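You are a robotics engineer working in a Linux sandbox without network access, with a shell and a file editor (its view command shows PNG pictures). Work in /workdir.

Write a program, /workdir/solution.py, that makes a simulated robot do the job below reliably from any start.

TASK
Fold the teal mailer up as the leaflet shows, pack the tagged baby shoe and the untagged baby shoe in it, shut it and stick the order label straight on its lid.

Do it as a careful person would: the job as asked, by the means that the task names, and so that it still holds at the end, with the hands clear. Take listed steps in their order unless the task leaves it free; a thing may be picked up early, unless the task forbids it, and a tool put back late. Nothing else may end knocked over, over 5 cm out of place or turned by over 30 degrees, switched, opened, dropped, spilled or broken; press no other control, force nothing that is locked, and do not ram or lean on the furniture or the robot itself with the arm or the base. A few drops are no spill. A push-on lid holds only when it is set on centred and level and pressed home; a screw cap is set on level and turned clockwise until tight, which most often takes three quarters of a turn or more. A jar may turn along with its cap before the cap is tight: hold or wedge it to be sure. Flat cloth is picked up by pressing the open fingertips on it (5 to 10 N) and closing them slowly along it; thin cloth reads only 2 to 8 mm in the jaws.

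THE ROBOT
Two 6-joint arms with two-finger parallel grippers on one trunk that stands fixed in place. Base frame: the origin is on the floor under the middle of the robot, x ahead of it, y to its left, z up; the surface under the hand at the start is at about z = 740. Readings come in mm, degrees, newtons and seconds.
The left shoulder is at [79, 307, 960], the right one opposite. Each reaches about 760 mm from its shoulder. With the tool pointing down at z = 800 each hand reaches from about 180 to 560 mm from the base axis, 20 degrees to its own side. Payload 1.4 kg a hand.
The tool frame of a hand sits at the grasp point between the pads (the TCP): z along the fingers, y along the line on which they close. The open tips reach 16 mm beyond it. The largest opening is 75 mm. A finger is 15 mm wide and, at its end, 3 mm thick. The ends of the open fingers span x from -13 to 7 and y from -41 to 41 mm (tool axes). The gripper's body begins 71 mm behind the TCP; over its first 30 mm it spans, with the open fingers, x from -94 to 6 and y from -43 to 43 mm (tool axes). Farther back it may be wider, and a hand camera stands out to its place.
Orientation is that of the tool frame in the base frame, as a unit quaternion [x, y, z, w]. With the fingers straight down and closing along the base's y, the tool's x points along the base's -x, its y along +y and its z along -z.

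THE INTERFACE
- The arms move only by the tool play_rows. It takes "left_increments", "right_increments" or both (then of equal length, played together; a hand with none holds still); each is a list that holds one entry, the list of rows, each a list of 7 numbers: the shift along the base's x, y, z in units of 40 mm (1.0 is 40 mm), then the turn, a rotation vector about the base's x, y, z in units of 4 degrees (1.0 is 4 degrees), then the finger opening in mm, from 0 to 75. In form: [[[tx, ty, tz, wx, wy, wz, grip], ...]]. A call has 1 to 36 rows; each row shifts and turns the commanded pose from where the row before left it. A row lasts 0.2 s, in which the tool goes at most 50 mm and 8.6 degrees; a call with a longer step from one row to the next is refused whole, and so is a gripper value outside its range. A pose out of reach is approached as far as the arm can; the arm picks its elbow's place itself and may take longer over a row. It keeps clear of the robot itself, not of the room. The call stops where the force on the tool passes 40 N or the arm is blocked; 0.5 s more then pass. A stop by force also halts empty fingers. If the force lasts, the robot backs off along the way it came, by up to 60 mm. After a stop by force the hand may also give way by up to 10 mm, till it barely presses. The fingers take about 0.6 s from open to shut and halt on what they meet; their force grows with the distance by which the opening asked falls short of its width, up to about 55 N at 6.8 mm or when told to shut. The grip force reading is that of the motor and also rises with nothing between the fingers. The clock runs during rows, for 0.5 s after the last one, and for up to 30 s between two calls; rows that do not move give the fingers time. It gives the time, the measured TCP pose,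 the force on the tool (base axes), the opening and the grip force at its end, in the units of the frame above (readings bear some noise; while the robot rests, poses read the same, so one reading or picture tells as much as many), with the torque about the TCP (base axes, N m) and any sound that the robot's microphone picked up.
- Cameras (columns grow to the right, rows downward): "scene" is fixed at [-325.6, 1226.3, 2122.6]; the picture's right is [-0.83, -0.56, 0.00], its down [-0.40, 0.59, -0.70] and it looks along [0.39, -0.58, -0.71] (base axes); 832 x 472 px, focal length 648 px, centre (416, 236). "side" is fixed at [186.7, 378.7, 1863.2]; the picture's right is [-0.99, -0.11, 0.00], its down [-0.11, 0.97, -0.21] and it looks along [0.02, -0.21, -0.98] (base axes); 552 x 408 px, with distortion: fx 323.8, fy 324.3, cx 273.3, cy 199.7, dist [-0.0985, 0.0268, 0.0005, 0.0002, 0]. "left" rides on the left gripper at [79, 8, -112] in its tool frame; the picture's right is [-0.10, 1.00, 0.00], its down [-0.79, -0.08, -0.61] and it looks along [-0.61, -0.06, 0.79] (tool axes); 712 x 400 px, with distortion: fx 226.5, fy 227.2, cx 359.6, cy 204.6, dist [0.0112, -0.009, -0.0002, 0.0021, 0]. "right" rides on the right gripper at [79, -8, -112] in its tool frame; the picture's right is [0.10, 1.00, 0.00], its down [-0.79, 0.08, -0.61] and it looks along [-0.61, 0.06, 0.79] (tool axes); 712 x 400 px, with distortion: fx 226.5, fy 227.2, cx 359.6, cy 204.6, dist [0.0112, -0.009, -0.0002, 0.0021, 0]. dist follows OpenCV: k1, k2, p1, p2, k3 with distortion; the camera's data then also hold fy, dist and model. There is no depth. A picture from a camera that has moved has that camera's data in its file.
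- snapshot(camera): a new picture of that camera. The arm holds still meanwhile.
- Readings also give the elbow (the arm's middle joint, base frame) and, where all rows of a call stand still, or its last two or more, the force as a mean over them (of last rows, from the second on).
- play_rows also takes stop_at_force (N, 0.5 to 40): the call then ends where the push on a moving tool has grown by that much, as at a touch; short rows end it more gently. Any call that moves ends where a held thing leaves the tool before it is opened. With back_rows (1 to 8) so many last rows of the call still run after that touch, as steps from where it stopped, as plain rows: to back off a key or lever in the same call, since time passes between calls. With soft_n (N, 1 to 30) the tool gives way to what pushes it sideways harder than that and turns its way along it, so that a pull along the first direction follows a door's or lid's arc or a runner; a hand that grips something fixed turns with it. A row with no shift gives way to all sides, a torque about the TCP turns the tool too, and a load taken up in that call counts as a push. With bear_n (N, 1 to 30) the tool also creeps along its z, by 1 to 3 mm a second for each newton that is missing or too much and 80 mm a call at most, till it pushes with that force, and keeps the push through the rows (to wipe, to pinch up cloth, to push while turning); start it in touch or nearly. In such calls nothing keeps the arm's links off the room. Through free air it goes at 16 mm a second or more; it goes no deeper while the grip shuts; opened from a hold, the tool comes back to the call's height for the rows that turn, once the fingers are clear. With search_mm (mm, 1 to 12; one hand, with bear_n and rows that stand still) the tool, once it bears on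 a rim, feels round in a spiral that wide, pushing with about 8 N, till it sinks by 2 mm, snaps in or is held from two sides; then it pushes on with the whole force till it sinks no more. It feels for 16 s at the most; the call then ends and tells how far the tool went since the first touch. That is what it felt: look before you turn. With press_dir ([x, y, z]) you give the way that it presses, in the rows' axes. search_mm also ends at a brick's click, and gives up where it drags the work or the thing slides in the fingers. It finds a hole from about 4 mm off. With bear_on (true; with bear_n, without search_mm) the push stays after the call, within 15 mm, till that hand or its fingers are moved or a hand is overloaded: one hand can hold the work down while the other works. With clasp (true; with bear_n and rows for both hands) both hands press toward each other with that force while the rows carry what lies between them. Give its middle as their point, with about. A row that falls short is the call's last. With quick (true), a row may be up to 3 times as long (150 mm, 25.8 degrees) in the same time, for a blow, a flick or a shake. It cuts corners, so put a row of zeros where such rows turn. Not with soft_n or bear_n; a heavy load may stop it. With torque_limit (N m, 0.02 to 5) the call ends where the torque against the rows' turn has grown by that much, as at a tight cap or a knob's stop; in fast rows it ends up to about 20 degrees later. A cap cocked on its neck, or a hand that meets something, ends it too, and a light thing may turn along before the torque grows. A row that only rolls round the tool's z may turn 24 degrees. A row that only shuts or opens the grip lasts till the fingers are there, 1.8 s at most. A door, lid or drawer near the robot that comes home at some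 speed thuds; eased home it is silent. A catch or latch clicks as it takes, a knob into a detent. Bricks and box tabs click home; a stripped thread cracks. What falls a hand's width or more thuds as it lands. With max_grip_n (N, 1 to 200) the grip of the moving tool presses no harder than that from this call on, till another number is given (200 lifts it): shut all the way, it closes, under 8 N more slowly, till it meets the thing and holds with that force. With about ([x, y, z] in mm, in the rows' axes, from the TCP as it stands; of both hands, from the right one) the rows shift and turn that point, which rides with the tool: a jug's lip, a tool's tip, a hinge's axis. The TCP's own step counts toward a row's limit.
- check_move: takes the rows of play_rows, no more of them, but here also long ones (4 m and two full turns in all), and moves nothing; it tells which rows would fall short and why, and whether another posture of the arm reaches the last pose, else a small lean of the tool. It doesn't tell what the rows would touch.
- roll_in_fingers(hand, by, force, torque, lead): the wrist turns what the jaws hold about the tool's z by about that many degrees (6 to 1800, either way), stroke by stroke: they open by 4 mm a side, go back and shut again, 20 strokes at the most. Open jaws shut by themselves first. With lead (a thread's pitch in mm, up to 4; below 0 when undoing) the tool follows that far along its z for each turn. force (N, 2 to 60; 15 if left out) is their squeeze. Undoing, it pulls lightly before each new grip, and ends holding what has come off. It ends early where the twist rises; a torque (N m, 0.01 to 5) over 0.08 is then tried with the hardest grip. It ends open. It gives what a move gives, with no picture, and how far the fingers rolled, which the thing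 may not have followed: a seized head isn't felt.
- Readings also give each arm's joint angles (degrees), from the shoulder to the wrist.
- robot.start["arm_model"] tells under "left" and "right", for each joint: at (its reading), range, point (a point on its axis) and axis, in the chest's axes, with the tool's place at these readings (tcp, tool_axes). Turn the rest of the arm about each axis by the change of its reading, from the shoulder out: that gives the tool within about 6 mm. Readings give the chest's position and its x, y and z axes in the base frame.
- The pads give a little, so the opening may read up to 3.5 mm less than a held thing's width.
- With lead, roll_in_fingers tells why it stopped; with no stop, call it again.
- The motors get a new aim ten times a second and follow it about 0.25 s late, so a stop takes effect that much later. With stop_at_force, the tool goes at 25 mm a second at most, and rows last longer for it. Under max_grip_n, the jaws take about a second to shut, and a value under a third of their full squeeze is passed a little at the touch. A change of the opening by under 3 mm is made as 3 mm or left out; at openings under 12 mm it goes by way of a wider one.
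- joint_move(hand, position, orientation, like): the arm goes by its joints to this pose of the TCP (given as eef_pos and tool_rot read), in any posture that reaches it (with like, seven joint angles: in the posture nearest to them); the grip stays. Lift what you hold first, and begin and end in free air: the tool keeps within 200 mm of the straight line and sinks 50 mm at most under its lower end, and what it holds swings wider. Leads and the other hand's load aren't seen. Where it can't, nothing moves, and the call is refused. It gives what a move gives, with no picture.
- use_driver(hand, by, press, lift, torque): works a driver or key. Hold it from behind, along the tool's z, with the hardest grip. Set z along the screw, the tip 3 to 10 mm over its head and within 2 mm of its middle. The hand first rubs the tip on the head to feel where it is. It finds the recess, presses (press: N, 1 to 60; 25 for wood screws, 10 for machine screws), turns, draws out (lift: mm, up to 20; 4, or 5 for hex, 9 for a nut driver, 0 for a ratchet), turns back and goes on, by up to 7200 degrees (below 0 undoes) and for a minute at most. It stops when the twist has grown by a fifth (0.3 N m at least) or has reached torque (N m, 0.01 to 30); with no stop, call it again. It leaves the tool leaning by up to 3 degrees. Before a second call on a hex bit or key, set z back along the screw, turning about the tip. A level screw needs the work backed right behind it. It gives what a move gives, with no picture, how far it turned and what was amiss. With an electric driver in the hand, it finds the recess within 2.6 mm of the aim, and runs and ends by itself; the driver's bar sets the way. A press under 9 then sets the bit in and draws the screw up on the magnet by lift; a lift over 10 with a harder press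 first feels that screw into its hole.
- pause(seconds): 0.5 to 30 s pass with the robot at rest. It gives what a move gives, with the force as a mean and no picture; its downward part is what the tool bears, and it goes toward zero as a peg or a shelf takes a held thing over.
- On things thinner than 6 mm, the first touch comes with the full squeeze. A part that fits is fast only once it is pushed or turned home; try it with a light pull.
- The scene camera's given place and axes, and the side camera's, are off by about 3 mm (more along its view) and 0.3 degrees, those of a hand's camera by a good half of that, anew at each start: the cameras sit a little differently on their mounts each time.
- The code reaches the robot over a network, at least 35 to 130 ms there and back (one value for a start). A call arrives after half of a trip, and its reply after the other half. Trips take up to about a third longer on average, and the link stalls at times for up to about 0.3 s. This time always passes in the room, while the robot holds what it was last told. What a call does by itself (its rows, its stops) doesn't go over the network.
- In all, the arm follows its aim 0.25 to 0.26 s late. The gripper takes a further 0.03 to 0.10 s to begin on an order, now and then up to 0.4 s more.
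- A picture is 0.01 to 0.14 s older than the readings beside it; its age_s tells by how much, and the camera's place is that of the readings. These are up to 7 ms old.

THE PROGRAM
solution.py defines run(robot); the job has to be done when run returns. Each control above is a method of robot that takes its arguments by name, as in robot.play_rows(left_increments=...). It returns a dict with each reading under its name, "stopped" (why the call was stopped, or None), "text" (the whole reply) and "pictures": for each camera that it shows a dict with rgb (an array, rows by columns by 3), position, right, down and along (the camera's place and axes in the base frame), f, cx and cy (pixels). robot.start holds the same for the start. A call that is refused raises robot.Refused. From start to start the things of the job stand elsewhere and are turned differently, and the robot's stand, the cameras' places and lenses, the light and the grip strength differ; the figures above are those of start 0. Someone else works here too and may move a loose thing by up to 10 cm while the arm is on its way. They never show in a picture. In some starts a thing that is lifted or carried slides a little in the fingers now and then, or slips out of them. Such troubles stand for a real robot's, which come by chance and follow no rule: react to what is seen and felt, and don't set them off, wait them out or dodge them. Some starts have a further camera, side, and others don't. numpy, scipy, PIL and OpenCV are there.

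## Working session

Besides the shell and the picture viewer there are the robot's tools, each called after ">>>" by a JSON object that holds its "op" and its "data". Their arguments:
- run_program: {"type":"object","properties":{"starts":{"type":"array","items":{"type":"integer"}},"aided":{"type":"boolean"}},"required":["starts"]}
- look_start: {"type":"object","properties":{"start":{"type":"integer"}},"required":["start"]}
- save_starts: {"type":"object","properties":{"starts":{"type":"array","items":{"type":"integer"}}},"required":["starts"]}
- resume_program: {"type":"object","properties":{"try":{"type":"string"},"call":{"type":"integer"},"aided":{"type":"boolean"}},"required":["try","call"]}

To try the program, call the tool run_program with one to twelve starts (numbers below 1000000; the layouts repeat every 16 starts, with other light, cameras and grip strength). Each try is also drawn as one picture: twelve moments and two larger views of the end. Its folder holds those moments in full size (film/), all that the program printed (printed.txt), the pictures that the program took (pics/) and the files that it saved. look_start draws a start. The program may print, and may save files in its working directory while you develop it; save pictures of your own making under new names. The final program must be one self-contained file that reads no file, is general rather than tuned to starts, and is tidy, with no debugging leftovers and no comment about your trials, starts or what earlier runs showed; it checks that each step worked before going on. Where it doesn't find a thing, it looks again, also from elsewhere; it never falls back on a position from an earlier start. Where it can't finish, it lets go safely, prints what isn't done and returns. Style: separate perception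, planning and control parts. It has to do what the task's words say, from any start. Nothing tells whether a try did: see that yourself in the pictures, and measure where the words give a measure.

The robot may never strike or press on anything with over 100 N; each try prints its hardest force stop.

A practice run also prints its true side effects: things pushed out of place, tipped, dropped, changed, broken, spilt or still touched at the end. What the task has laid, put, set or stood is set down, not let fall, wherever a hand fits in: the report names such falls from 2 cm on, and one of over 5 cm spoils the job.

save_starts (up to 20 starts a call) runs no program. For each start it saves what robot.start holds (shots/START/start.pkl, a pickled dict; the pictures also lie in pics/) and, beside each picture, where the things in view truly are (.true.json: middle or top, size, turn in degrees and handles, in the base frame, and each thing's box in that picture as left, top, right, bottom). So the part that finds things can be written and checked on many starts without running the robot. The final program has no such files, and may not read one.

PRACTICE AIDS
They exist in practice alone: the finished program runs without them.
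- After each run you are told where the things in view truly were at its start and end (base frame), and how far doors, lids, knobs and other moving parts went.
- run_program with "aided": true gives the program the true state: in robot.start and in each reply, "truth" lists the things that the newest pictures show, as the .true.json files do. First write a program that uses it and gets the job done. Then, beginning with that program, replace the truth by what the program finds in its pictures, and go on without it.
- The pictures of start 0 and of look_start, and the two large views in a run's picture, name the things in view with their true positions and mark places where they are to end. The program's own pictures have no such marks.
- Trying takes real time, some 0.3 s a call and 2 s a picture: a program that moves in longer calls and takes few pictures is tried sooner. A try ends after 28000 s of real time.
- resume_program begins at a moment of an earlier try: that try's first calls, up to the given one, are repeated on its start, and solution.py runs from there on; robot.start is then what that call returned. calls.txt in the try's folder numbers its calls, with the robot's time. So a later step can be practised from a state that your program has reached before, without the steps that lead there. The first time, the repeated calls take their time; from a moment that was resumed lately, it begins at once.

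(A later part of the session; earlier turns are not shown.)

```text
truly, parts that move: teal mailer right outer wall turns from 90 (shut) to 0 (open) degrees: 0 at the start, -6 to 90.4 on the way, 89.6 at the end; teal mailer right wall top turns from 90 (shut) to 0 (open) degrees: 0 at the start, -6.1 to 103 on the way, 88.1 at the end; teal mailer left inner wall turns from 90 (shut) to 0 (open) degrees: 0 at the start, -1.1 to 107.5 on the way, 90.9 at the end; teal mailer right inner wall turns from 90 (shut) to 0 (open) degrees: 0 at the start, -2.1 to 108.4 on the way, 91.2 at the end; teal mailer left wall top turns from 90 (shut) to 0 (open) degrees: 0 at the start, -1.9 to 102.7 on the way, 88.4 at the end; teal mailer right back ear turns from 90 (shut) to 0 (open) degrees: 0 at the start, -5 to 125.9 on the way, 89.6 at the end; teal mailer right front ear turns from 90 (shut) to 0 (open) degrees: -0 at the start, -3 to 127.1 on the way, 89.5 at the end; teal mailer left outer wall turns from 90 (shut) to 0 (open) degrees: 0 at the start, -4.8 to 90.4 on the way, 89.6 at the end
Trouble trying to fold the second lid wing: a move was cut short (stopped in row 7 (left hand): the force on the tool passed its limit at 40 N (the readings are from after the stop); the commanded pose is now the measured one).

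start 35: the program ran to its end; ended at 924 s after 453 calls; force stops 0; side effects: none; picture: runs/087_start35/film.png
truly, at the start (base frame, mm): teal mailer middle [431.0, -43.0, 741.0], turned -87.0 degrees; tagged baby shoe middle [430.0, 258.0, 761.0], turned 87.0 degrees; teal mailer inside top [435.0, -43.0, 742.0], turned -87.0 degrees; untagged baby shoe middle [610.0, 205.0, 761.0], turned -59.0 degrees; order label middle [542.0, -427.0, 815.0], turned -55.0 degrees; teal mailer front wall middle [340.0, -48.0, 741.0], turned to 0.0 degrees (shut 90.0, open 0.0); teal mailer right front ear middle [347.0, -159.0, 741.0], turned to -0.0 degrees (shut 90.0, open 0.0); teal mailer left front ear middle [335.0, 63.0, 741.0], turned to -0.0 degrees (shut 90.0, open 0.0); teal mailer right outer wall middle [437.0, -158.0, 741.0], turned to 0.0 degrees (shut 90.0, open 0.0); teal mailer right wall top middle [439.0, -189.0, 741.0], turned to 0.0 degrees (shut 90.0, open 0.0); teal mailer right inner wall middle [440.0, -220.0, 741.0], turned to 0.0 degrees (shut 90.0, open 0.0); teal mailer left outer wall middle [425.0, 72.0, 741.0], turned to 0.0 degrees (shut 90.0, open 0.0); teal mailer left wall top middle [423.0, 103.0, 741.0], turned to 0.0 degrees (shut 90.0, open 0.0); teal mailer back wall middle [522.0, -38.0, 741.0], turned to -0.0 degrees (shut 90.0, open 0.0); teal mailer right back ear middle [526.0, -149.0, 741.0], turned to 0.0 degrees (shut 90.0, open 0.0); teal mailer left inner wall middle [421.0, 134.0, 741.0], turned to 0.0 degrees (shut 90.0, open 0.0)
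truly, at the end (base frame, mm): teal mailer middle [446.0, -8.0, 741.0], turned -68.0 degrees; tagged baby shoe middle [467.0, 0.0, 763.0], turned -62.0 degrees; teal mailer inside top [450.0, -6.0, 742.0], turned -68.0 degrees; untagged baby shoe middle [415.0, -7.0, 763.0], turned -66.0 degrees; order label middle [449.0, -27.0, 798.0], turned -69.0 degrees; label feeder middle [575.0, -404.0, 777.0], turned -55.0 degrees; teal mailer right front ear middle [444.0, -98.0, 769.0], turned to 89.5 degrees (shut 90.0, open 0.0); teal mailer left wall top middle [415.0, 70.0, 799.0], turned to 88.6 degrees (shut 90.0, open 0.0); teal mailer right wall top middle [477.0, -86.0, 799.0], turned to 88.4 degrees (shut 90.0, open 0.0); teal mailer left outer wall middle [414.0, 72.0, 770.0], turned to 89.6 degrees (shut 90.0, open 0.0); teal mailer left front ear middle [383.0, 57.0, 769.0], turned to 89.5 degrees (shut 90.0, open 0.0); teal mailer left inner wall middle [416.0, 68.0, 771.0], turned to 90.9 degrees (shut 90.0, open 0.0); teal mailer left back ear middle [446.0, 83.0, 768.0], turned to 89.6 degrees (shut 90.0, open 0.0); teal mailer left lid wing middle [415.0, 64.0, 775.0], turned to 89.6 degrees (shut 90.0, open 0.0); teal mailer right outer wall middle [478.0, -88.0, 770.0], turned to 89.5 degrees (shut 90.0, open 0.0); teal mailer right lid wing middle [472.0, -79.0, 775.0], turned to 93.5 degrees (shut 90.0, open 0.0)
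truly, parts that move: teal mailer front wall turns from 90 (shut) to 0 (open) degrees: 0 at the start, 0 to 90.8 on the way, 89.2 at the end; teal mailer right front ear turns from 90 (shut) to 0 (open) degrees: -0 at the start, -0.6 to 127.5 on the way, 89.5 at the end; teal mailer left front ear turns from 90 (shut) to 0 (open) degrees: -0 at the start, -0.6 to 127.7 on the way, 89.5 at the end; teal mailer right outer wall turns from 90 (shut) to 0 (open) degrees: 0 at the start, -5.7 to 90.4 on the way, 89.5 at the end; teal mailer right wall top turns from 90 (shut) to 0 (open) degrees: 0 at the start, -0.5 to 103.3 on the way, 88.4 at the end; teal mailer right inner wall turns from 90 (shut) to 0 (open) degrees: 0 at the start, 0 to 106.7 on the way, 90.8 at the end; teal mailer left outer wall turns from 90 (shut) to 0 (open) degrees: 0 at the start, -5.8 to 90.4 on the way, 89.6 at the end; teal mailer left wall top turns from 90 (shut) to 0 (open) degrees: 0 at the start, -0.5 to 103.2 on the way, 88.6 at the end
Trouble trying to fold the second lid wing: it has sprung back.

start 36: the program ran to its end; ended at 924 s after 454 calls; force stops 0; side effects: none; picture: runs/087_start36/film.png
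truly, at the start (base frame, mm): teal mailer middle [338.0, -56.0, 741.0], turned 8.0 degrees; tagged baby shoe middle [474.0, 389.0, 761.0], turned 174.0 degrees; teal mailer inside top [338.0, -52.0, 742.0], turned 8.0 degrees; untagged baby shoe middle [341.0, 384.0, 761.0], turned -139.0 degrees; order label middle [294.0, -413.0, 815.0], turned -64.0 degrees; teal mailer front wall middle [351.0, -146.0, 741.0], turned to 0.0 degrees (shut 90.0, open 0.0); teal mailer tuck flap middle [301.0, 209.0, 741.0], turned to -0.0 degrees (shut 90.0, open 0.0); teal mailer right lid wing middle [411.0, 139.0, 741.0], turned to 0.0 degrees (shut 90.0, open 0.0); teal mailer lid middle [313.0, 123.0, 741.0], turned to 0.0 degrees (shut 90.0, open 0.0); teal mailer left front ear middle [241.0, -160.0, 741.0], turned to -0.0 degrees (shut 90.0, open 0.0); teal mailer left outer wall middle [224.0, -72.0, 741.0], turned to -0.0 degrees (shut 90.0, open 0.0); teal mailer left wall top middle [193.0, -77.0, 741.0], turned to 0.0 degrees (shut 90.0, open 0.0); teal mailer back wall middle [325.0, 34.0, 741.0], turned to -0.0 degrees (shut 90.0, open 0.0); teal mailer right front ear middle [461.0, -129.0, 741.0], turned to -0.0 degrees (shut 90.0, open 0.0); teal mailer right outer wall middle [452.0, -40.0, 741.0], turned to 0.0 degrees (shut 90.0, open 0.0); teal mailer left inner wall middle [163.0, -81.0, 741.0], turned to 0.0 degrees (shut 90.0, open 0.0)
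truly, at the end (base frame, mm): teal mailer middle [409.0, -6.0, 741.0], turned -77.0 degrees; tagged baby shoe middle [382.0, -17.0, 763.0], turned 106.0 degrees; teal mailer inside top [413.0, -5.0, 742.0], turned -77.0 degrees; untagged baby shoe middle [427.0, -6.0, 763.0], turned 103.0 degrees; order label middle [410.0, -25.0, 798.0], turned -77.0 degrees; label feeder middle [330.0, -395.0, 777.0], turned -64.0 degrees; teal mailer left wall top middle [390.0, 76.0, 799.0], turned to 88.5 degrees (shut 90.0, open 0.0); teal mailer right wall top middle [428.0, -87.0, 799.0], turned to 93.3 degrees (shut 90.0, open 0.0); teal mailer left outer wall middle [390.0, 78.0, 770.0], turned to 89.6 degrees (shut 90.0, open 0.0); teal mailer left front ear middle [356.0, 68.0, 769.0], turned to 89.5 degrees (shut 90.0, open 0.0); teal mailer right outer wall middle [428.0, -89.0, 770.0], turned to 89.6 degrees (shut 90.0, open 0.0); teal mailer left inner wall middle [391.0, 73.0, 771.0], turned to 91.1 degrees (shut 90.0, open 0.0); teal mailer left lid wing middle [390.0, 70.0, 775.0], turned to 89.6 degrees (shut 90.0, open 0.0); teal mailer left back ear middle [423.0, 83.0, 768.0], turned to 89.6 degrees (shut 90.0, open 0.0); teal mailer right inner wall middle [427.0, -84.0, 770.0], turned to 85.9 degrees (shut 90.0, open 0.0); teal mailer right lid wing middle [424.0, -80.0, 775.0], turned to 94.2 degrees (shut 90.0, open 0.0)
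truly, parts that move: teal mailer front wall turns from 90 (shut) to 0 (open) degrees: 0 at the start, 0 to 91.4 on the way, 89.3 at the end; teal mailer tuck flap turns from 90 (shut) to 0 (open) degrees: -0 at the start, -0 to 119.5 on the way, 89 at the end; teal mailer right lid wing turns from 90 (shut) to 0 (open) degrees: 0 at the start, 0 to 172 on the way, 94.2 at the end; teal mailer lid turns from 90 (shut) to 0 (open) degrees: 0 at the start, -61.8 to 90.8 on the way, 90.8 at the end; teal mailer left front ear turns from 90 (shut) to 0 (open) degrees: -0 at the start, -1.1 to 127 on the way, 89.5 at the end; teal mailer left outer wall turns from 90 (shut) to 0 (open) degrees: -0 at the start, -5.3 to 90.4 on the way, 89.6 at the end; teal mailer left wall top turns from 90 (shut) to 0 (open) degrees: 0 at the start, -0.5 to 102.6 on the way, 88.5 at the end; teal mailer back wall turns from 90 (shut) to 0 (open) degrees: -0 at the start, -0.1 to 91.3 on the way, 91.1 at the end
Trouble trying to lock the right side: the tabs did not click into their slots.
Trouble trying to lock the left side: the mailer was not where it had been.

start 37: the program ran to its end; ended at 861 s after 426 calls; force stops 0; side effects: none; picture: runs/087_start37/film.png
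truly, at the start (base frame, mm): teal mailer middle [458.0, 158.0, 741.0], turned -136.0 degrees; tagged baby shoe middle [605.0, 390.0, 761.0], turned 159.0 degrees; teal mailer inside top [461.0, 155.0, 742.0], turned -136.0 degrees; untagged baby shoe middle [406.0, 426.0, 761.0], turned 43.0 degrees; order label middle [556.0, -224.0, 815.0], turned -81.0 degrees; teal mailer front wall middle [395.0, 223.0, 741.0], turned to 0.0 degrees (shut 90.0, open 0.0); teal mailer right inner wall middle [332.0, 34.0, 741.0], turned to 0.0 degrees (shut 90.0, open 0.0); teal mailer right wall top middle [354.0, 56.0, 741.0], turned to 0.0 degrees (shut 90.0, open 0.0); teal mailer left front ear middle [475.0, 299.0, 741.0], turned to -0.0 degrees (shut 90.0, open 0.0); teal mailer right front ear middle [316.0, 144.0, 741.0], turned to -0.0 degrees (shut 90.0, open 0.0); teal mailer right outer wall middle [376.0, 77.0, 741.0], turned to 0.0 degrees (shut 90.0, open 0.0); teal mailer right back ear middle [441.0, 16.0, 741.0], turned to 0.0 degrees (shut 90.0, open 0.0); teal mailer left outer wall middle [541.0, 238.0, 741.0], turned to 0.0 degrees (shut 90.0, open 0.0); teal mailer left wall top middle [563.0, 260.0, 741.0], turned to 0.0 degrees (shut 90.0, open 0.0); teal mailer left inner wall middle [585.0, 282.0, 741.0], turned to 0.0 degrees (shut 90.0, open 0.0); teal mailer right lid wing middle [515.0, -43.0, 741.0], turned to 0.0 degrees (shut 90.0, open 0.0)
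truly, at the end (base frame, mm): teal mailer middle [407.0, -2.0, 741.0], turned -88.0 degrees; tagged baby shoe middle [380.0, -16.0, 763.0], turned 91.0 degrees; teal mailer inside top [411.0, -2.0, 742.0], turned -88.0 degrees; untagged baby shoe middle [428.0, 6.0, 763.0], turned -87.0 degrees; order label middle [408.0, -22.0, 798.0], turned -87.0 degrees; teal mailer left wall top middle [404.0, 82.0, 799.0], turned to 88.2 degrees (shut 90.0, open 0.0); teal mailer right wall top middle [411.0, -86.0, 799.0], turned to 87.9 degrees (shut 90.0, open 0.0); teal mailer right front ear middle [376.0, -87.0, 769.0], turned to 89.5 degrees (shut 90.0, open 0.0); teal mailer left front ear middle [369.0, 80.0, 769.0], turned to 89.5 degrees (shut 90.0, open 0.0); teal mailer left outer wall middle [404.0, 84.0, 770.0], turned to 89.6 degrees (shut 90.0, open 0.0); teal mailer right outer wall middle [411.0, -88.0, 770.0], turned to 89.6 degrees (shut 90.0, open 0.0); teal mailer left inner wall middle [404.0, 79.0, 771.0], turned to 91.3 degrees (shut 90.0, open 0.0); teal mailer right lid wing middle [408.0, -80.0, 775.0], turned to 89.5 degrees (shut 90.0, open 0.0); teal mailer right inner wall middle [410.0, -83.0, 771.0], turned to 91.4 degrees (shut 90.0, open 0.0); teal mailer left lid wing middle [402.0, 74.0, 775.0], turned to 94.4 degrees (shut 90.0, open 0.0); teal mailer left back ear middle [438.0, 83.0, 768.0], turned to 89.6 degrees (shut 90.0, open 0.0)
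truly, parts that move: teal mailer front wall turns from 90 (shut) to 0 (open) degrees: 0 at the start, 0 to 90.5 on the way, 89.2 at the end; teal mailer right inner wall turns from 90 (shut) to 0 (open) degrees: 0 at the start, 0 to 107.4 on the way, 91.4 at the end; teal mailer right wall top turns from 90 (shut) to 0 (open) degrees: 0 at the start, -0.5 to 103.1 on the way, 87.9 at the end; teal mailer left front ear turns from 90 (shut) to 0 (open) degrees: -0 at the start, -3.8 to 127.4 on the way, 89.5 at the end; teal mailer right front ear turns from 90 (shut) to 0 (open) degrees: -0 at the start, -3.8 to 127.4 on the way, 89.5 at the end; teal mailer right outer wall turns from 90 (shut) to 0 (open) degrees: 0 at the start, -7.4 to 90.4 on the way, 89.6 at the end; teal mailer right back ear turns from 90 (shut) to 0 (open) degrees: 0 at the start, -4.9 to 127.1 on the way, 89.6 at the end; teal mailer left outer wall turns from 90 (shut) to 0 (open) degrees: 0 at the start, -5.1 to 90.4 on the way, 89.6 at the end

start 40: the program ran to its end; ended at 865 s after 436 calls; force stops 0; side effects: none; picture: runs/087_start40/film.png
truly, at the start (base frame, mm): teal mailer middle [482.0, 32.0, 741.0], turned -59.0 degrees; tagged baby shoe middle [656.0, 234.0, 762.0], turned -101.0 degrees; teal mailer inside top [485.0, 34.0, 742.0], turned -59.0 degrees; untagged baby shoe middle [458.0, 330.0, 761.0], turned -96.0 degrees; order label middle [488.0, -315.0, 815.0], turned -90.0 degrees; teal mailer left inner wall middle [390.0, 184.0, 741.0], turned to -0.0 degrees (shut 90.0, open 0.0); teal mailer left wall top middle [406.0, 157.0, 741.0], turned to -0.0 degrees (shut 90.0, open 0.0); teal mailer left outer wall middle [422.0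, 130.0, 741.0], turned to 0.0 degrees (shut 90.0, open 0.0); teal mailer left front ear middle [348.0, 81.0, 741.0], turned to 0.0 degrees (shut 90.0, open 0.0); teal mailer front wall middle [405.0, -15.0, 741.0], turned to 0.0 degrees (shut 90.0, open 0.0); teal mailer right front ear middle [463.0, -109.0, 741.0], turned to -0.0 degrees (shut 90.0, open 0.0); teal mailer left back ear middle [501.0, 173.0, 741.0], turned to 0.0 degrees (shut 90.0, open 0.0); teal mailer right outer wall middle [542.0, -66.0, 741.0], turned to -0.0 degrees (shut 90.0, open 0.0); teal mailer right wall top middle [558.0, -93.0, 741.0], turned to -0.0 degrees (shut 90.0, open 0.0); teal mailer left lid wing middle [587.0, 212.0, 741.0], turned to 0.0 degrees (shut 90.0, open 0.0); teal mailer back wall middle [560.0, 79.0, 741.0], turned to 0.0 degrees (shut 90.0, open 0.0)
truly, at the end (base frame, mm): teal mailer middle [422.0, 49.0, 741.0], turned -85.0 degrees; tagged baby shoe middle [396.0, 48.0, 763.0], turned -82.0 degrees; teal mailer inside top [426.0, 49.0, 742.0], turned -85.0 degrees; untagged baby shoe middle [444.0, 45.0, 763.0], turned 89.0 degrees; order label middle [426.0, 28.0, 798.0], turned -85.0 degrees; label feeder middle [529.0, -315.0, 777.0], turned -90.0 degrees; teal mailer left wall top middle [415.0, 132.0, 799.0], turned to 88.0 degrees (shut 90.0, open 0.0); teal mailer left front ear middle [381.0, 129.0, 769.0], turned to 89.5 degrees (shut 90.0, open 0.0); teal mailer left outer wall middle [415.0, 135.0, 770.0], turned to 89.6 degrees (shut 90.0, open 0.0); teal mailer left lid wing middle [414.0, 126.0, 775.0], turned to 89.4 degrees (shut 90.0, open 0.0); teal mailer left inner wall middle [416.0, 130.0, 771.0], turned to 91.5 degrees (shut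 90.0, open 0.0); teal mailer left back ear middle [449.0, 135.0, 768.0], turned to 89.6 degrees (shut 90.0, open 0.0); teal mailer lid middle [422.0, 49.0, 797.0], turned to 90.7 degrees (shut 90.0, open 0.0); teal mailer front wall middle [360.0, 44.0, 770.0], turned to 89.2 degrees (shut 90.0, open 0.0); teal mailer tuck flap middle [362.0, 44.0, 769.0], turned to 89.1 degrees (shut 90.0, open 0.0); teal mailer right wall top middle [429.0, -35.0, 799.0], turned to 87.9 degrees (shut 90.0, open 0.0)
truly, parts that move: teal mailer left inner wall turns from 90 (shut) to 0 (open) degrees: -0 at the start, -0 to 106 on the way, 91.5 at the end; teal mailer left wall top turns from 90 (shut) to 0 (open) degrees: -0 at the start, -0.5 to 103.6 on the way, 88 at the end; teal mailer left outer wall turns from 90 (shut) to 0 (open) degrees: 0 at the start, -6.2 to 90.4 on the way, 89.6 at the end; teal mailer left front ear turns from 90 (shut) to 0 (open) degrees: 0 at the start, -2.5 to 128.2 on the way, 89.5 at the end; teal mailer front wall turns from 90 (shut) to 0 (open) degrees: 0 at the start, 0 to 90.6 on the way, 89.2 at the end; teal mailer right front ear turns from 90 (shut) to 0 (open) degrees: -0 at the start, -2.5 to 128.1 on the way, 89.5 at the end; teal mailer left back ear turns from 90 (shut) to 0 (open) degrees: 0 at the start, -3.2 to 127.3 on the way, 89.6 at the end; teal mailer right outer wall turns from 90 (shut) to 0 (open) degrees: -0 at the start, -6.4 to 90.4 on the way, 89.5 at the end

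start 41: the program ran to its end; ended at 968 s after 484 calls; force stops 0; side effects: none; picture: runs/087_start41/film.png
truly, at the start (base frame, mm): teal mailer middle [259.0, 150.0, 741.0], turned -111.0 degrees; tagged baby shoe middle [368.0, 392.0, 761.0], turned -10.0 degrees; teal mailer inside top [262.0, 148.0, 742.0], turned -111.0 degrees; untagged baby shoe middle [471.0, 497.0, 761.0], turned 13.0 degrees; order label middle [281.0, -271.0, 815.0], turned -53.0 degrees; teal mailer right back ear middle [302.0, 14.0, 741.0], turned to 0.0 degrees (shut 90.0, open 0.0); teal mailer right wall top middle [205.0, 14.0, 741.0], turned to 0.0 degrees (shut 90.0, open 0.0); teal mailer right outer wall middle [217.0, 43.0, 741.0], turned to 0.0 degrees (shut 90.0, open 0.0); teal mailer right inner wall middle [194.0, -15.0, 741.0], turned to 0.0 degrees (shut 90.0, open 0.0); teal mailer right lid wing middle [393.0, -10.0, 741.0], turned to 0.0 degrees (shut 90.0, open 0.0); teal mailer back wall middle [344.0, 117.0, 741.0], turned to -0.0 degrees (shut 90.0, open 0.0); teal mailer right front ear middle [135.0, 79.0, 741.0], turned to -0.0 degrees (shut 90.0, open 0.0); teal mailer lid middle [427.0, 84.0, 741.0], turned to 0.0 degrees (shut 90.0, open 0.0); teal mailer front wall middle [174.0, 183.0, 741.0], turned to 0.0 degrees (shut 90.0, open 0.0); teal mailer left inner wall middle [323.0, 315.0, 741.0], turned to 0.0 degrees (shut 90.0, open 0.0); label feeder middle [313.0, -246.0, 777.0], turned -53.0 degrees
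truly, at the end (base frame, mm): teal mailer middle [424.0, 10.0, 741.0], turned -68.0 degrees; tagged baby shoe middle [441.0, 22.0, 763.0], turned -66.0 degrees; teal mailer inside top [428.0, 11.0, 742.0], turned -68.0 degrees; untagged baby shoe middle [401.0, -3.0, 763.0], turned -66.0 degrees; order label middle [427.0, -2.0, 798.0], turned -67.0 degrees; label feeder middle [313.0, -246.0, 777.0], turned -53.0 degrees; teal mailer left wall top middle [392.0, 87.0, 799.0], turned to 88.5 degrees (shut 90.0, open 0.0); teal mailer left outer wall middle [391.0, 89.0, 770.0], turned to 89.5 degrees (shut 90.0, open 0.0); teal mailer left back ear middle [424.0, 100.0, 768.0], turned to 89.6 degrees (shut 90.0, open 0.0); teal mailer left inner wall middle [393.0, 85.0, 771.0], turned to 90.8 degrees (shut 90.0, open 0.0); teal mailer left lid wing middle [393.0, 81.0, 775.0], turned to 89.8 degrees (shut 90.0, open 0.0); teal mailer left front ear middle [360.0, 74.0, 769.0], turned to 89.5 degrees (shut 90.0, open 0.0); teal mailer right wall top middle [456.0, -68.0, 799.0], turned to 87.7 degrees (shut 90.0, open 0.0); teal mailer right outer wall middle [457.0, -70.0, 770.0], turned to 89.6 degrees (shut 90.0, open 0.0); teal mailer right lid wing middle [451.0, -62.0, 775.0], turned to 92.8 degrees (shut 90.0, open 0.0); teal mailer right inner wall middle [455.0, -65.0, 771.0], turned to 91.6 degrees (shut 90.0, open 0.0)
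truly, parts that move: teal mailer right back ear turns from 90 (shut) to 0 (open) degrees: 0 at the start, -4.9 to 127.4 on the way, 89.6 at the end; teal mailer right wall top turns from 90 (shut) to 0 (open) degrees: 0 at the start, -15.4 to 102.9 on the way, 87.7 at the end; teal mailer right outer wall turns from 90 (shut) to 0 (open) degrees: 0 at the start, -6.5 to 90.4 on the way, 89.6 at the end; teal mailer right inner wall turns from 90 (shut) to 0 (open) degrees: 0 at the start, -4.8 to 108.4 on the way, 91.6 at the end; teal mailer right lid wing turns from 90 (shut) to 0 (open) degrees: 0 at the start, 0 to 167.8 on the way, 92.8 at the end; teal mailer back wall turns from 90 (shut) to 0 (open) degrees: -0 at the start, -0.2 to 91.3 on the way, 91.3 at the end; teal mailer right front ear turns from 90 (shut) to 0 (open) degrees: -0 at the start, -1.8 to 127.4 on the way, 89.6 at the end; teal mailer lid turns from 90 (shut) to 0 (open) degrees: 0 at the start, -65.6 to 90.8 on the way, 90.6 at the end
Trouble trying to press the label and the lid down: the mailer does not look as it should.
Trouble trying to press the label and the lid down: the mailer does not look as it should.
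Trouble trying to press the label and the lid down: the mailer does not look as it should.

start 42: the program ran to its end; ended at 1187 s after 636 calls; force stops 0; side effects: mailer is still touched; mailer left back ear is still touched; picture: runs/087_start42/film.png
truly, at the start (base frame, mm): teal mailer middle [299.0, 138.0, 741.0], turned -88.0 degrees; tagged baby shoe middle [383.0, 406.0, 761.0], turned 150.0 degrees; teal mailer inside top [303.0, 138.0, 742.0], turned -88.0 degrees; untagged baby shoe middle [241.0, 445.0, 761.0], turned -88.0 degrees; order label middle [451.0, -165.0, 815.0], turned -117.0 degrees; teal mailer left wall top middle [294.0, 284.0, 741.0], turned to 0.0 degrees (shut 90.0, open 0.0); teal mailer left inner wall middle [293.0, 315.0, 741.0], turned to 0.0 degrees (shut 90.0, open 0.0); teal mailer left outer wall middle [295.0, 253.0, 741.0], turned to 0.0 degrees (shut 90.0, open 0.0); teal mailer left front ear middle [206.0, 245.0, 741.0], turned to -0.0 degrees (shut 90.0, open 0.0); teal mailer right wall top middle [305.0, -8.0, 741.0], turned to 0.0 degrees (shut 90.0, open 0.0); teal mailer right outer wall middle [303.0, 23.0, 741.0], turned to 0.0 degrees (shut 90.0, open 0.0); teal mailer right inner wall middle [306.0, -39.0, 741.0], turned to 0.0 degrees (shut 90.0, open 0.0); teal mailer right front ear middle [214.0, 24.0, 741.0], turned to -0.0 degrees (shut 90.0, open 0.0); teal mailer left back ear middle [384.0, 252.0, 741.0], turned to 0.0 degrees (shut 90.0, open 0.0); teal mailer right back ear middle [393.0, 30.0, 741.0], turned to 0.0 degrees (shut 90.0, open 0.0); teal mailer front wall middle [209.0, 134.0, 741.0], turned to 0.0 degrees (shut 90.0, open 0.0)
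truly, at the end (base frame, mm): teal mailer middle [348.0, 186.0, 741.0], turned -90.0 degrees; tagged baby shoe middle [471.0, 576.0, 761.0], turned -180.0 degrees; teal mailer inside top [352.0, 186.0, 742.0], turned -90.0 degrees; untagged baby shoe middle [269.0, 576.0, 761.0], turned 179.0 degrees; order label middle [451.0, -165.0, 815.0], turned -117.0 degrees; teal mailer right front ear middle [311.0, 102.0, 771.0], turned to 89.5 degrees (shut 90.0, open 0.0); teal mailer right outer wall middle [348.0, 100.0, 770.0], turned to 89.5 degrees (shut 90.0, open 0.0); teal mailer right inner wall middle [348.0, 105.0, 771.0], turned to 94.5 degrees (shut 90.0, open 0.0); teal mailer left front ear middle [310.0, 273.0, 771.0], turned to 82.1 degrees (shut 90.0, open 0.0); teal mailer left wall top middle [348.0, 313.0, 785.0], turned to -3.4 degrees (shut 90.0, open 0.0); teal mailer left outer wall middle [348.0, 292.0, 762.0], turned to 46.7 degrees (shut 90.0, open 0.0); teal mailer right wall top middle [348.0, 102.0, 799.0], turned to 84.7 degrees (shut 90.0, open 0.0); teal mailer left inner wall middle [348.0, 336.0, 806.0], turned to -0.9 degrees (shut 90.0, open 0.0); teal mailer left back ear middle [385.0, 270.0, 771.0], turned to 89.6 degrees (shut 90.0, open 0.0); teal mailer right back ear middle [385.0, 102.0, 771.0], turned to 89.5 degrees (shut 90.0, open 0.0); teal mailer front wall middle [283.0, 186.0, 769.0], turned to 84.3 degrees (shut 90.0, open 0.0)
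truly, parts that move: teal mailer left wall top turns from 90 (shut) to 0 (open) degrees: 0 at the start, -6.8 to 59.3 on the way, -3.4 at the end; teal mailer left inner wall turns from 90 (shut) to 0 (open) degrees: 0 at the start, -1.5 to 13.9 on the way, -0.9 at the end; teal mailer left outer wall turns from 90 (shut) to 0 (open) degrees: 0 at the start, -6.2 to 68.6 on the way, 46.7 at the end; teal mailer left front ear turns from 90 (shut) to 0 (open) degrees: -0 at the start, -1.4 to 127.6 on the way, 82.1 at the end; teal mailer right wall top turns from 90 (shut) to 0 (open) degrees: 0 at the start, -0.8 to 90.4 on the way, 84.7 at the end; teal mailer right outer wall turns from 90 (shut) to 0 (open) degrees: 0 at the start, -2.5 to 90.4 on the way, 89.5 at the end; teal mailer right inner wall turns from 90 (shut) to 0 (open) degrees: 0 at the start, -2.2 to 109.1 on the way, 94.5 at the end; teal mailer right front ear turns from 90 (shut) to 0 (open) degrees: -0 at the start, -1.4 to 128.1 on the way, 89.5 at the end
Trouble trying to lay the blank ready: the shoe has slipped out.
Trouble trying to fold the second lid wing: the edge slips off the finger.
Trouble trying to fold the right back ear: the mailer will not go where the hands can work on it.
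Trouble trying to fold the right back ear: the mailer will not go where the hands can work on it.
Trouble trying to lock the right side: a move was cut short (out of reach).
Trouble trying to lock the right side: the mailer was not where it had been.
Trouble trying to lock the right side: a move was cut short (out of reach).
The right hand could not withdraw: a move was cut short (out of reach).
The left hand could not withdraw: a move was cut short (out of reach).

start 44: the program ran to its end; ended at 540 s after 257 calls; force stops 1, the hardest at 40 N; side effects: none; picture: runs/087_start44/film.png
truly, at the start (base frame, mm): teal mailer middle [453.0, 329.0, 741.0], turned -120.0 degrees; tagged baby shoe middle [649.0, 421.0, 761.0], turned 93.0 degrees; teal mailer inside top [457.0, 327.0, 742.0], turned -120.0 degrees; untagged baby shoe middle [517.0, 589.0, 761.0], turned -30.0 degrees; order label middle [503.0, -207.0, 815.0], turned -91.0 degrees; teal mailer right inner wall middle [364.0, 176.0, 741.0], turned to 0.0 degrees (shut 90.0, open 0.0); teal mailer front wall middle [375.0, 374.0, 741.0], turned to 0.0 degrees (shut 90.0, open 0.0); teal mailer right wall top middle [380.0, 202.0, 741.0], turned to 0.0 degrees (shut 90.0, open 0.0); teal mailer right front ear middle [320.0, 278.0, 741.0], turned to -0.0 degrees (shut 90.0, open 0.0); teal mailer left front ear middle [432.0, 470.0, 741.0], turned to -0.0 degrees (shut 90.0, open 0.0); teal mailer right outer wall middle [395.0, 229.0, 741.0], turned to 0.0 degrees (shut 90.0, open 0.0); teal mailer right back ear middle [475.0, 188.0, 741.0], turned to 0.0 degrees (shut 90.0, open 0.0); teal mailer left outer wall middle [511.0, 428.0, 741.0], turned to 0.0 degrees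 (shut 90.0, open 0.0); teal mailer left wall top middle [527.0, 455.0, 741.0], turned to 0.0 degrees (shut 90.0, open 0.0); teal mailer left inner wall middle [542.0, 482.0, 741.0], turned to 0.0 degrees (shut 90.0, open 0.0); teal mailer right lid wing middle [562.0, 151.0, 741.0], turned to 0.0 degrees (shut 90.0, open 0.0)
truly, at the end (base frame, mm): teal mailer middle [358.0, 24.0, 741.0], turned -5.0 degrees; tagged baby shoe middle [382.0, 616.0, 761.0], turned 70.0 degrees; teal mailer inside top [358.0, 28.0, 742.0], turned -5.0 degrees; untagged baby shoe middle [517.0, 589.0, 761.0], turned -30.0 degrees; order label middle [503.0, -207.0, 815.0], turned -91.0 degrees; teal mailer tuck flap middle [381.0, 291.0, 741.0], turned to 0.2 degrees (shut 90.0, open 0.0); teal mailer left lid wing middle [289.0, 214.0, 761.0], turned to 68.8 degrees (shut 90.0, open 0.0); teal mailer lid middle [373.0, 204.0, 741.0], turned to 0.0 degrees (shut 90.0, open 0.0); teal mailer right lid wing middle [449.0, 200.0, 763.0], turned to 94.7 degrees (shut 90.0, open 0.0); teal mailer left back ear middle [255.0, 123.0, 741.0], turned to 0.1 degrees (shut 90.0, open 0.0); teal mailer back wall middle [366.0, 115.0, 741.0], turned to -0.1 degrees (shut 90.0, open 0.0); label feeder middle [544.0, -208.0, 777.0], turned -91.0 degrees; teal mailer front wall middle [351.0, -46.0, 768.0], turned to 72.0 degrees (shut 90.0, open 0.0); teal mailer right back ear middle [476.0, 104.0, 741.0], turned to 0.2 degrees (shut 90.0, open 0.0); teal mailer left front ear middle [241.0, -37.0, 767.0], turned to -1.8 degrees (shut 90.0, open 0.0); teal mailer left outer wall middle [243.0, 34.0, 741.0], turned to -0.4 degrees (shut 90.0, open 0.0)
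truly, parts that move: teal mailer right inner wall turns from 90 (shut) to 0 (open) degrees: 0 at the start, 0 to 0.4 on the way, 0.2 at the end; teal mailer front wall turns from 90 (shut) to 0 (open) degrees: 0 at the start, 0 to 72.2 on the way, 72 at the end; teal mailer right wall top turns from 90 (shut) to 0 (open) degrees: 0 at the start, -0.3 to 1 on the way, -0.2 at the end; teal mailer right front ear turns from 90 (shut) to 0 (open) degrees: -0 at the start, -1.8 to 0.1 on the way, -1.8 at the end; teal mailer left front ear turns from 90 (shut) to 0 (open) degrees: -0 at the start, -1.8 to 0.1 on the way, -1.8 at the end; teal mailer right outer wall turns from 90 (shut) to 0 (open) degrees: 0 at the start, 0 to 0 on the way, 0 at the end; teal mailer right back ear turns from 90 (shut) to 0 (open) degrees: 0 at the start, 0 to 0.3 on the way, 0.2 at the end; teal mailer left outer wall turns from 90 (shut) to 0 (open) degrees: 0 at the start, -0.4 to 0 on the way, -0.4 at the end
Trouble trying to lay the blank ready: a move was cut short (stopped in row 26 (left hand): the force on the tool passed its limit at 40 N (the readings are from after the stop); the commanded pose is now the measured one).
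Trouble trying to lay the blank ready: a move was cut short (stopped in row 36 (left hand): the arm was blocked (hand on something outside); the commanded pose is now the measured one).
Trouble trying to fold the second lid wing: it has sprung back.
Trouble trying to fold the second lid wing: it has sprung back.
Trouble trying to fold the second lid wing: it has sprung back.

start 45: the program ran to its end; ended at 576 s after 284 calls; force stops 0; side effects: none; picture: runs/087_start45/film.png
truly, at the start (base frame, mm): teal mailer middle [394.0, 202.0, 741.0], turned -177.0 degrees; tagged baby shoe middle [619.0, 363.0, 761.0], turned -1.0 degrees; teal mailer inside top [395.0, 198.0, 742.0], turned -177.0 degrees; untagged baby shoe middle [416.0, 485.0, 761.0], turned -101.0 degrees; order label middle [423.0, -174.0, 815.0], turned -67.0 degrees; teal mailer right lid wing middle [306.0, 13.0, 741.0], turned to 0.0 degrees (shut 90.0, open 0.0); teal mailer right back ear middle [289.0, 106.0, 741.0], turned to 0.0 degrees (shut 90.0, open 0.0); teal mailer lid middle [405.0, 21.0, 741.0], turned to 0.0 degrees (shut 90.0, open 0.0); teal mailer tuck flap middle [410.0, -65.0, 741.0], turned to -0.0 degrees (shut 90.0, open 0.0); teal mailer back wall middle [400.0, 111.0, 741.0], turned to -0.0 degrees (shut 90.0, open 0.0); teal mailer right front ear middle [278.0, 285.0, 741.0], turned to -0.0 degrees (shut 90.0, open 0.0); teal mailer right wall top middle [248.0, 193.0, 741.0], turned to 0.0 degrees (shut 90.0, open 0.0); teal mailer right outer wall middle [280.0, 195.0, 741.0], turned to -0.0 degrees (shut 90.0, open 0.0); teal mailer right inner wall middle [218.0, 192.0, 741.0], turned to 0.0 degrees (shut 90.0, open 0.0); label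 feeder middle [460.0, -158.0, 777.0], turned -67.0 degrees; teal mailer front wall middle [389.0, 292.0, 741.0], turned to 0.0 degrees (shut 90.0, open 0.0)
truly, at the end (base frame, mm): teal mailer middle [310.0, 107.0, 741.0], turned -87.0 degrees; tagged baby shoe middle [541.0, 461.0, 761.0], turned -4.0 degrees; teal mailer inside top [314.0, 107.0, 742.0], turned -87.0 degrees; untagged baby shoe middle [426.0, 539.0, 761.0], turned -180.0 degrees; order label middle [423.0, -174.0, 815.0], turned -67.0 degrees; teal mailer left inner wall middle [302.0, 284.0, 741.0], turned to 0.5 degrees (shut 90.0, open 0.0); teal mailer left wall top middle [303.0, 253.0, 741.0], turned to -0.5 degrees (shut 90.0, open 0.0); teal mailer left front ear middle [226.0, 214.0, 763.0], turned to -2.2 degrees (shut 90.0, open 0.0); teal mailer left outer wall middle [305.0, 221.0, 741.0], turned to 0.1 degrees (shut 90.0, open 0.0); teal mailer left back ear middle [384.0, 221.0, 762.0], turned to -3.9 degrees (shut 90.0, open 0.0); teal mailer left lid wing middle [467.0, 192.0, 802.0], turned to 89.8 degrees (shut 90.0, open 0.0); label feeder middle [460.0, -158.0, 777.0], turned -67.0 degrees; teal mailer front wall middle [232.0, 103.0, 765.0], turned to 55.3 degrees (shut 90.0, open 0.0); teal mailer back wall middle [388.0, 110.0, 765.0], turned to 55.1 degrees (shut 90.0, open 0.0); teal mailer lid middle [465.0, 114.0, 781.0], turned to -62.6 degrees (shut 90.0, open 0.0); teal mailer right inner wall middle [318.0, -70.0, 742.0], turned to 0.0 degrees (shut 90.0, open 0.0)
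truly, parts that move: teal mailer right lid wing turns from 90 (shut) to 0 (open) degrees: 0 at the start, 0 to 170.4 on the way, 94.4 at the end; teal mailer right back ear turns from 90 (shut) to 0 (open) degrees: 0 at the start, -6 to 0.2 on the way, -3.9 at the end; teal mailer lid turns from 90 (shut) to 0 (open) degrees: 0 at the start, -65.2 to 0.1 on the way, -62.6 at the end; teal mailer tuck flap turns from 90 (shut) to 0 (open) degrees: -0 at the start, -0.1 to 89.6 on the way, 89.3 at the end; teal mailer back wall turns from 90 (shut) to 0 (open) degrees: -0 at the start, -0.1 to 82.8 on the way, 55.1 at the end; teal mailer right front ear turns from 90 (shut) to 0 (open) degrees: -0 at the start, -3.7 to 127.6 on the way, 76 at the end; teal mailer right wall top turns from 90 (shut) to 0 (open) degrees: 0 at the start, 0 to 0.6 on the way, 0.3 at the end; teal mailer right outer wall turns from 90 (shut) to 0 (open) degrees: -0 at the start, -0.2 to 0.7 on the way, 0.3 at the end
Trouble trying to fold the right back ear: a move was cut short (out of reach).
Trouble trying to fold the right back ear: a move was cut short (out of reach).
Trouble trying to fold the right back ear: a move was cut short (out of reach).

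start 46: the program ran to its end; ended at 352 s after 174 calls; force stops 0; side effects: none; picture: runs/087_start46/film.png
truly, at the start (base frame, mm): teal mailer middle [268.0, 49.0, 741.0], turned -106.0 degrees; tagged baby shoe middle [299.0, 287.0, 761.0], turned -162.0 degrees; teal mailer inside top [272.0, 48.0, 742.0], turned -106.0 degrees; untagged baby shoe middle [494.0, 340.0, 761.0], turned -79.0 degrees; order label middle [445.0, -402.0, 815.0], turned -97.0 degrees; teal mailer right back ear middle [324.0, -83.0, 741.0], turned to 0.0 degrees (shut 90.0, open 0.0); teal mailer right outer wall middle [237.0, -62.0, 741.0], turned to 0.0 degrees (shut 90.0, open 0.0); teal mailer right lid wing middle [417.0, -97.0, 741.0], turned to 0.0 degrees (shut 90.0, open 0.0); teal mailer right wall top middle [228.0, -92.0, 741.0], turned to 0.0 degrees (shut 90.0, open 0.0); teal mailer back wall middle [356.0, 24.0, 741.0], turned to -0.0 degrees (shut 90.0, open 0.0); teal mailer right inner wall middle [220.0, -122.0, 741.0], turned to 0.0 degrees (shut 90.0, open 0.0); teal mailer lid middle [442.0, -1.0, 741.0], turned to 0.0 degrees (shut 90.0, open 0.0); teal mailer left inner wall middle [317.0, 219.0, 741.0], turned to 0.0 degrees (shut 90.0, open 0.0); teal mailer left wall top middle [308.0, 189.0, 741.0], turned to 0.0 degrees (shut 90.0, open 0.0); teal mailer left outer wall middle [300.0, 159.0, 741.0], turned to 0.0 degrees (shut 90.0, open 0.0); teal mailer right front ear middle [152.0, -34.0, 741.0], turned to -0.0 degrees (shut 90.0, open 0.0)
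truly, at the end (base frame, mm): teal mailer middle [368.0, 12.0, 741.0], turned -177.0 degrees; tagged baby shoe middle [260.0, 386.0, 761.0], turned -122.0 degrees; teal mailer inside top [369.0, 8.0, 742.0], turned -177.0 degrees; untagged baby shoe middle [494.0, 340.0, 761.0], turned -79.0 degrees; order label middle [445.0, -402.0, 815.0], turned -97.0 degrees; teal mailer tuck flap middle [385.0, -255.0, 741.0], turned to 0.2 degrees (shut 90.0, open 0.0); label feeder middle [485.0, -407.0, 777.0], turned -97.0 degrees; teal mailer right lid wing middle [280.0, -177.0, 741.0], turned to 0.4 degrees (shut 90.0, open 0.0); teal mailer lid middle [379.0, -168.0, 741.0], turned to 0.0 degrees (shut 90.0, open 0.0); teal mailer left lid wing middle [453.0, -166.0, 762.0], turned to 101.3 degrees (shut 90.0, open 0.0); teal mailer right front ear middle [253.0, 77.0, 767.0], turned to -3.7 degrees (shut 90.0, open 0.0); teal mailer front wall middle [364.0, 83.0, 768.0], turned to 72.4 degrees (shut 90.0, open 0.0); teal mailer right back ear middle [263.0, -84.0, 741.0], turned to 0.2 degrees (shut 90.0, open 0.0); teal mailer back wall middle [374.0, -79.0, 741.0], turned to -0.1 degrees (shut 90.0, open 0.0); teal mailer left front ear middle [475.0, 91.0, 767.0], turned to -3.7 degrees (shut 90.0, open 0.0); teal mailer left back ear middle [484.0, -70.0, 741.0], turned to 0.2 degrees (shut 90.0, open 0.0)
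truly, parts that move: teal mailer right back ear turns from 90 (shut) to 0 (open) degrees: 0 at the start, 0 to 0.3 on the way, 0.2 at the end; teal mailer right outer wall turns from 90 (shut) to 0 (open) degrees: 0 at the start, 0 to 0.1 on the way, 0 at the end; teal mailer right lid wing turns from 90 (shut) to 0 (open) degrees: 0 at the start, 0 to 0.4 on the way, 0.4 at the end; teal mailer right wall top turns from 90 (shut) to 0 (open) degrees: 0 at the start, 0 to 0 on the way, 0 at the end; teal mailer back wall turns from 90 (shut) to 0 (open) degrees: -0 at the start, -0.1 to -0 on the way, -0.1 at the end; teal mailer right inner wall turns from 90 (shut) to 0 (open) degrees: 0 at the start, 0 to 0 on the way, 0 at the end; teal mailer lid turns from 90 (shut) to 0 (open) degrees: 0 at the start, 0 to 0.1 on the way, 0 at the end; teal mailer left inner wall turns from 90 (shut) to 0 (open) degrees: 0 at the start, 0 to 0.2 on the way, 0.1 at the end
Trouble trying to fold the first lid wing: the mailer does not look as it should.
Trouble trying to fold the first lid wing: the mailer does not look as it should.
Trouble trying to fold the first lid wing: the mailer does not look as it should.
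```

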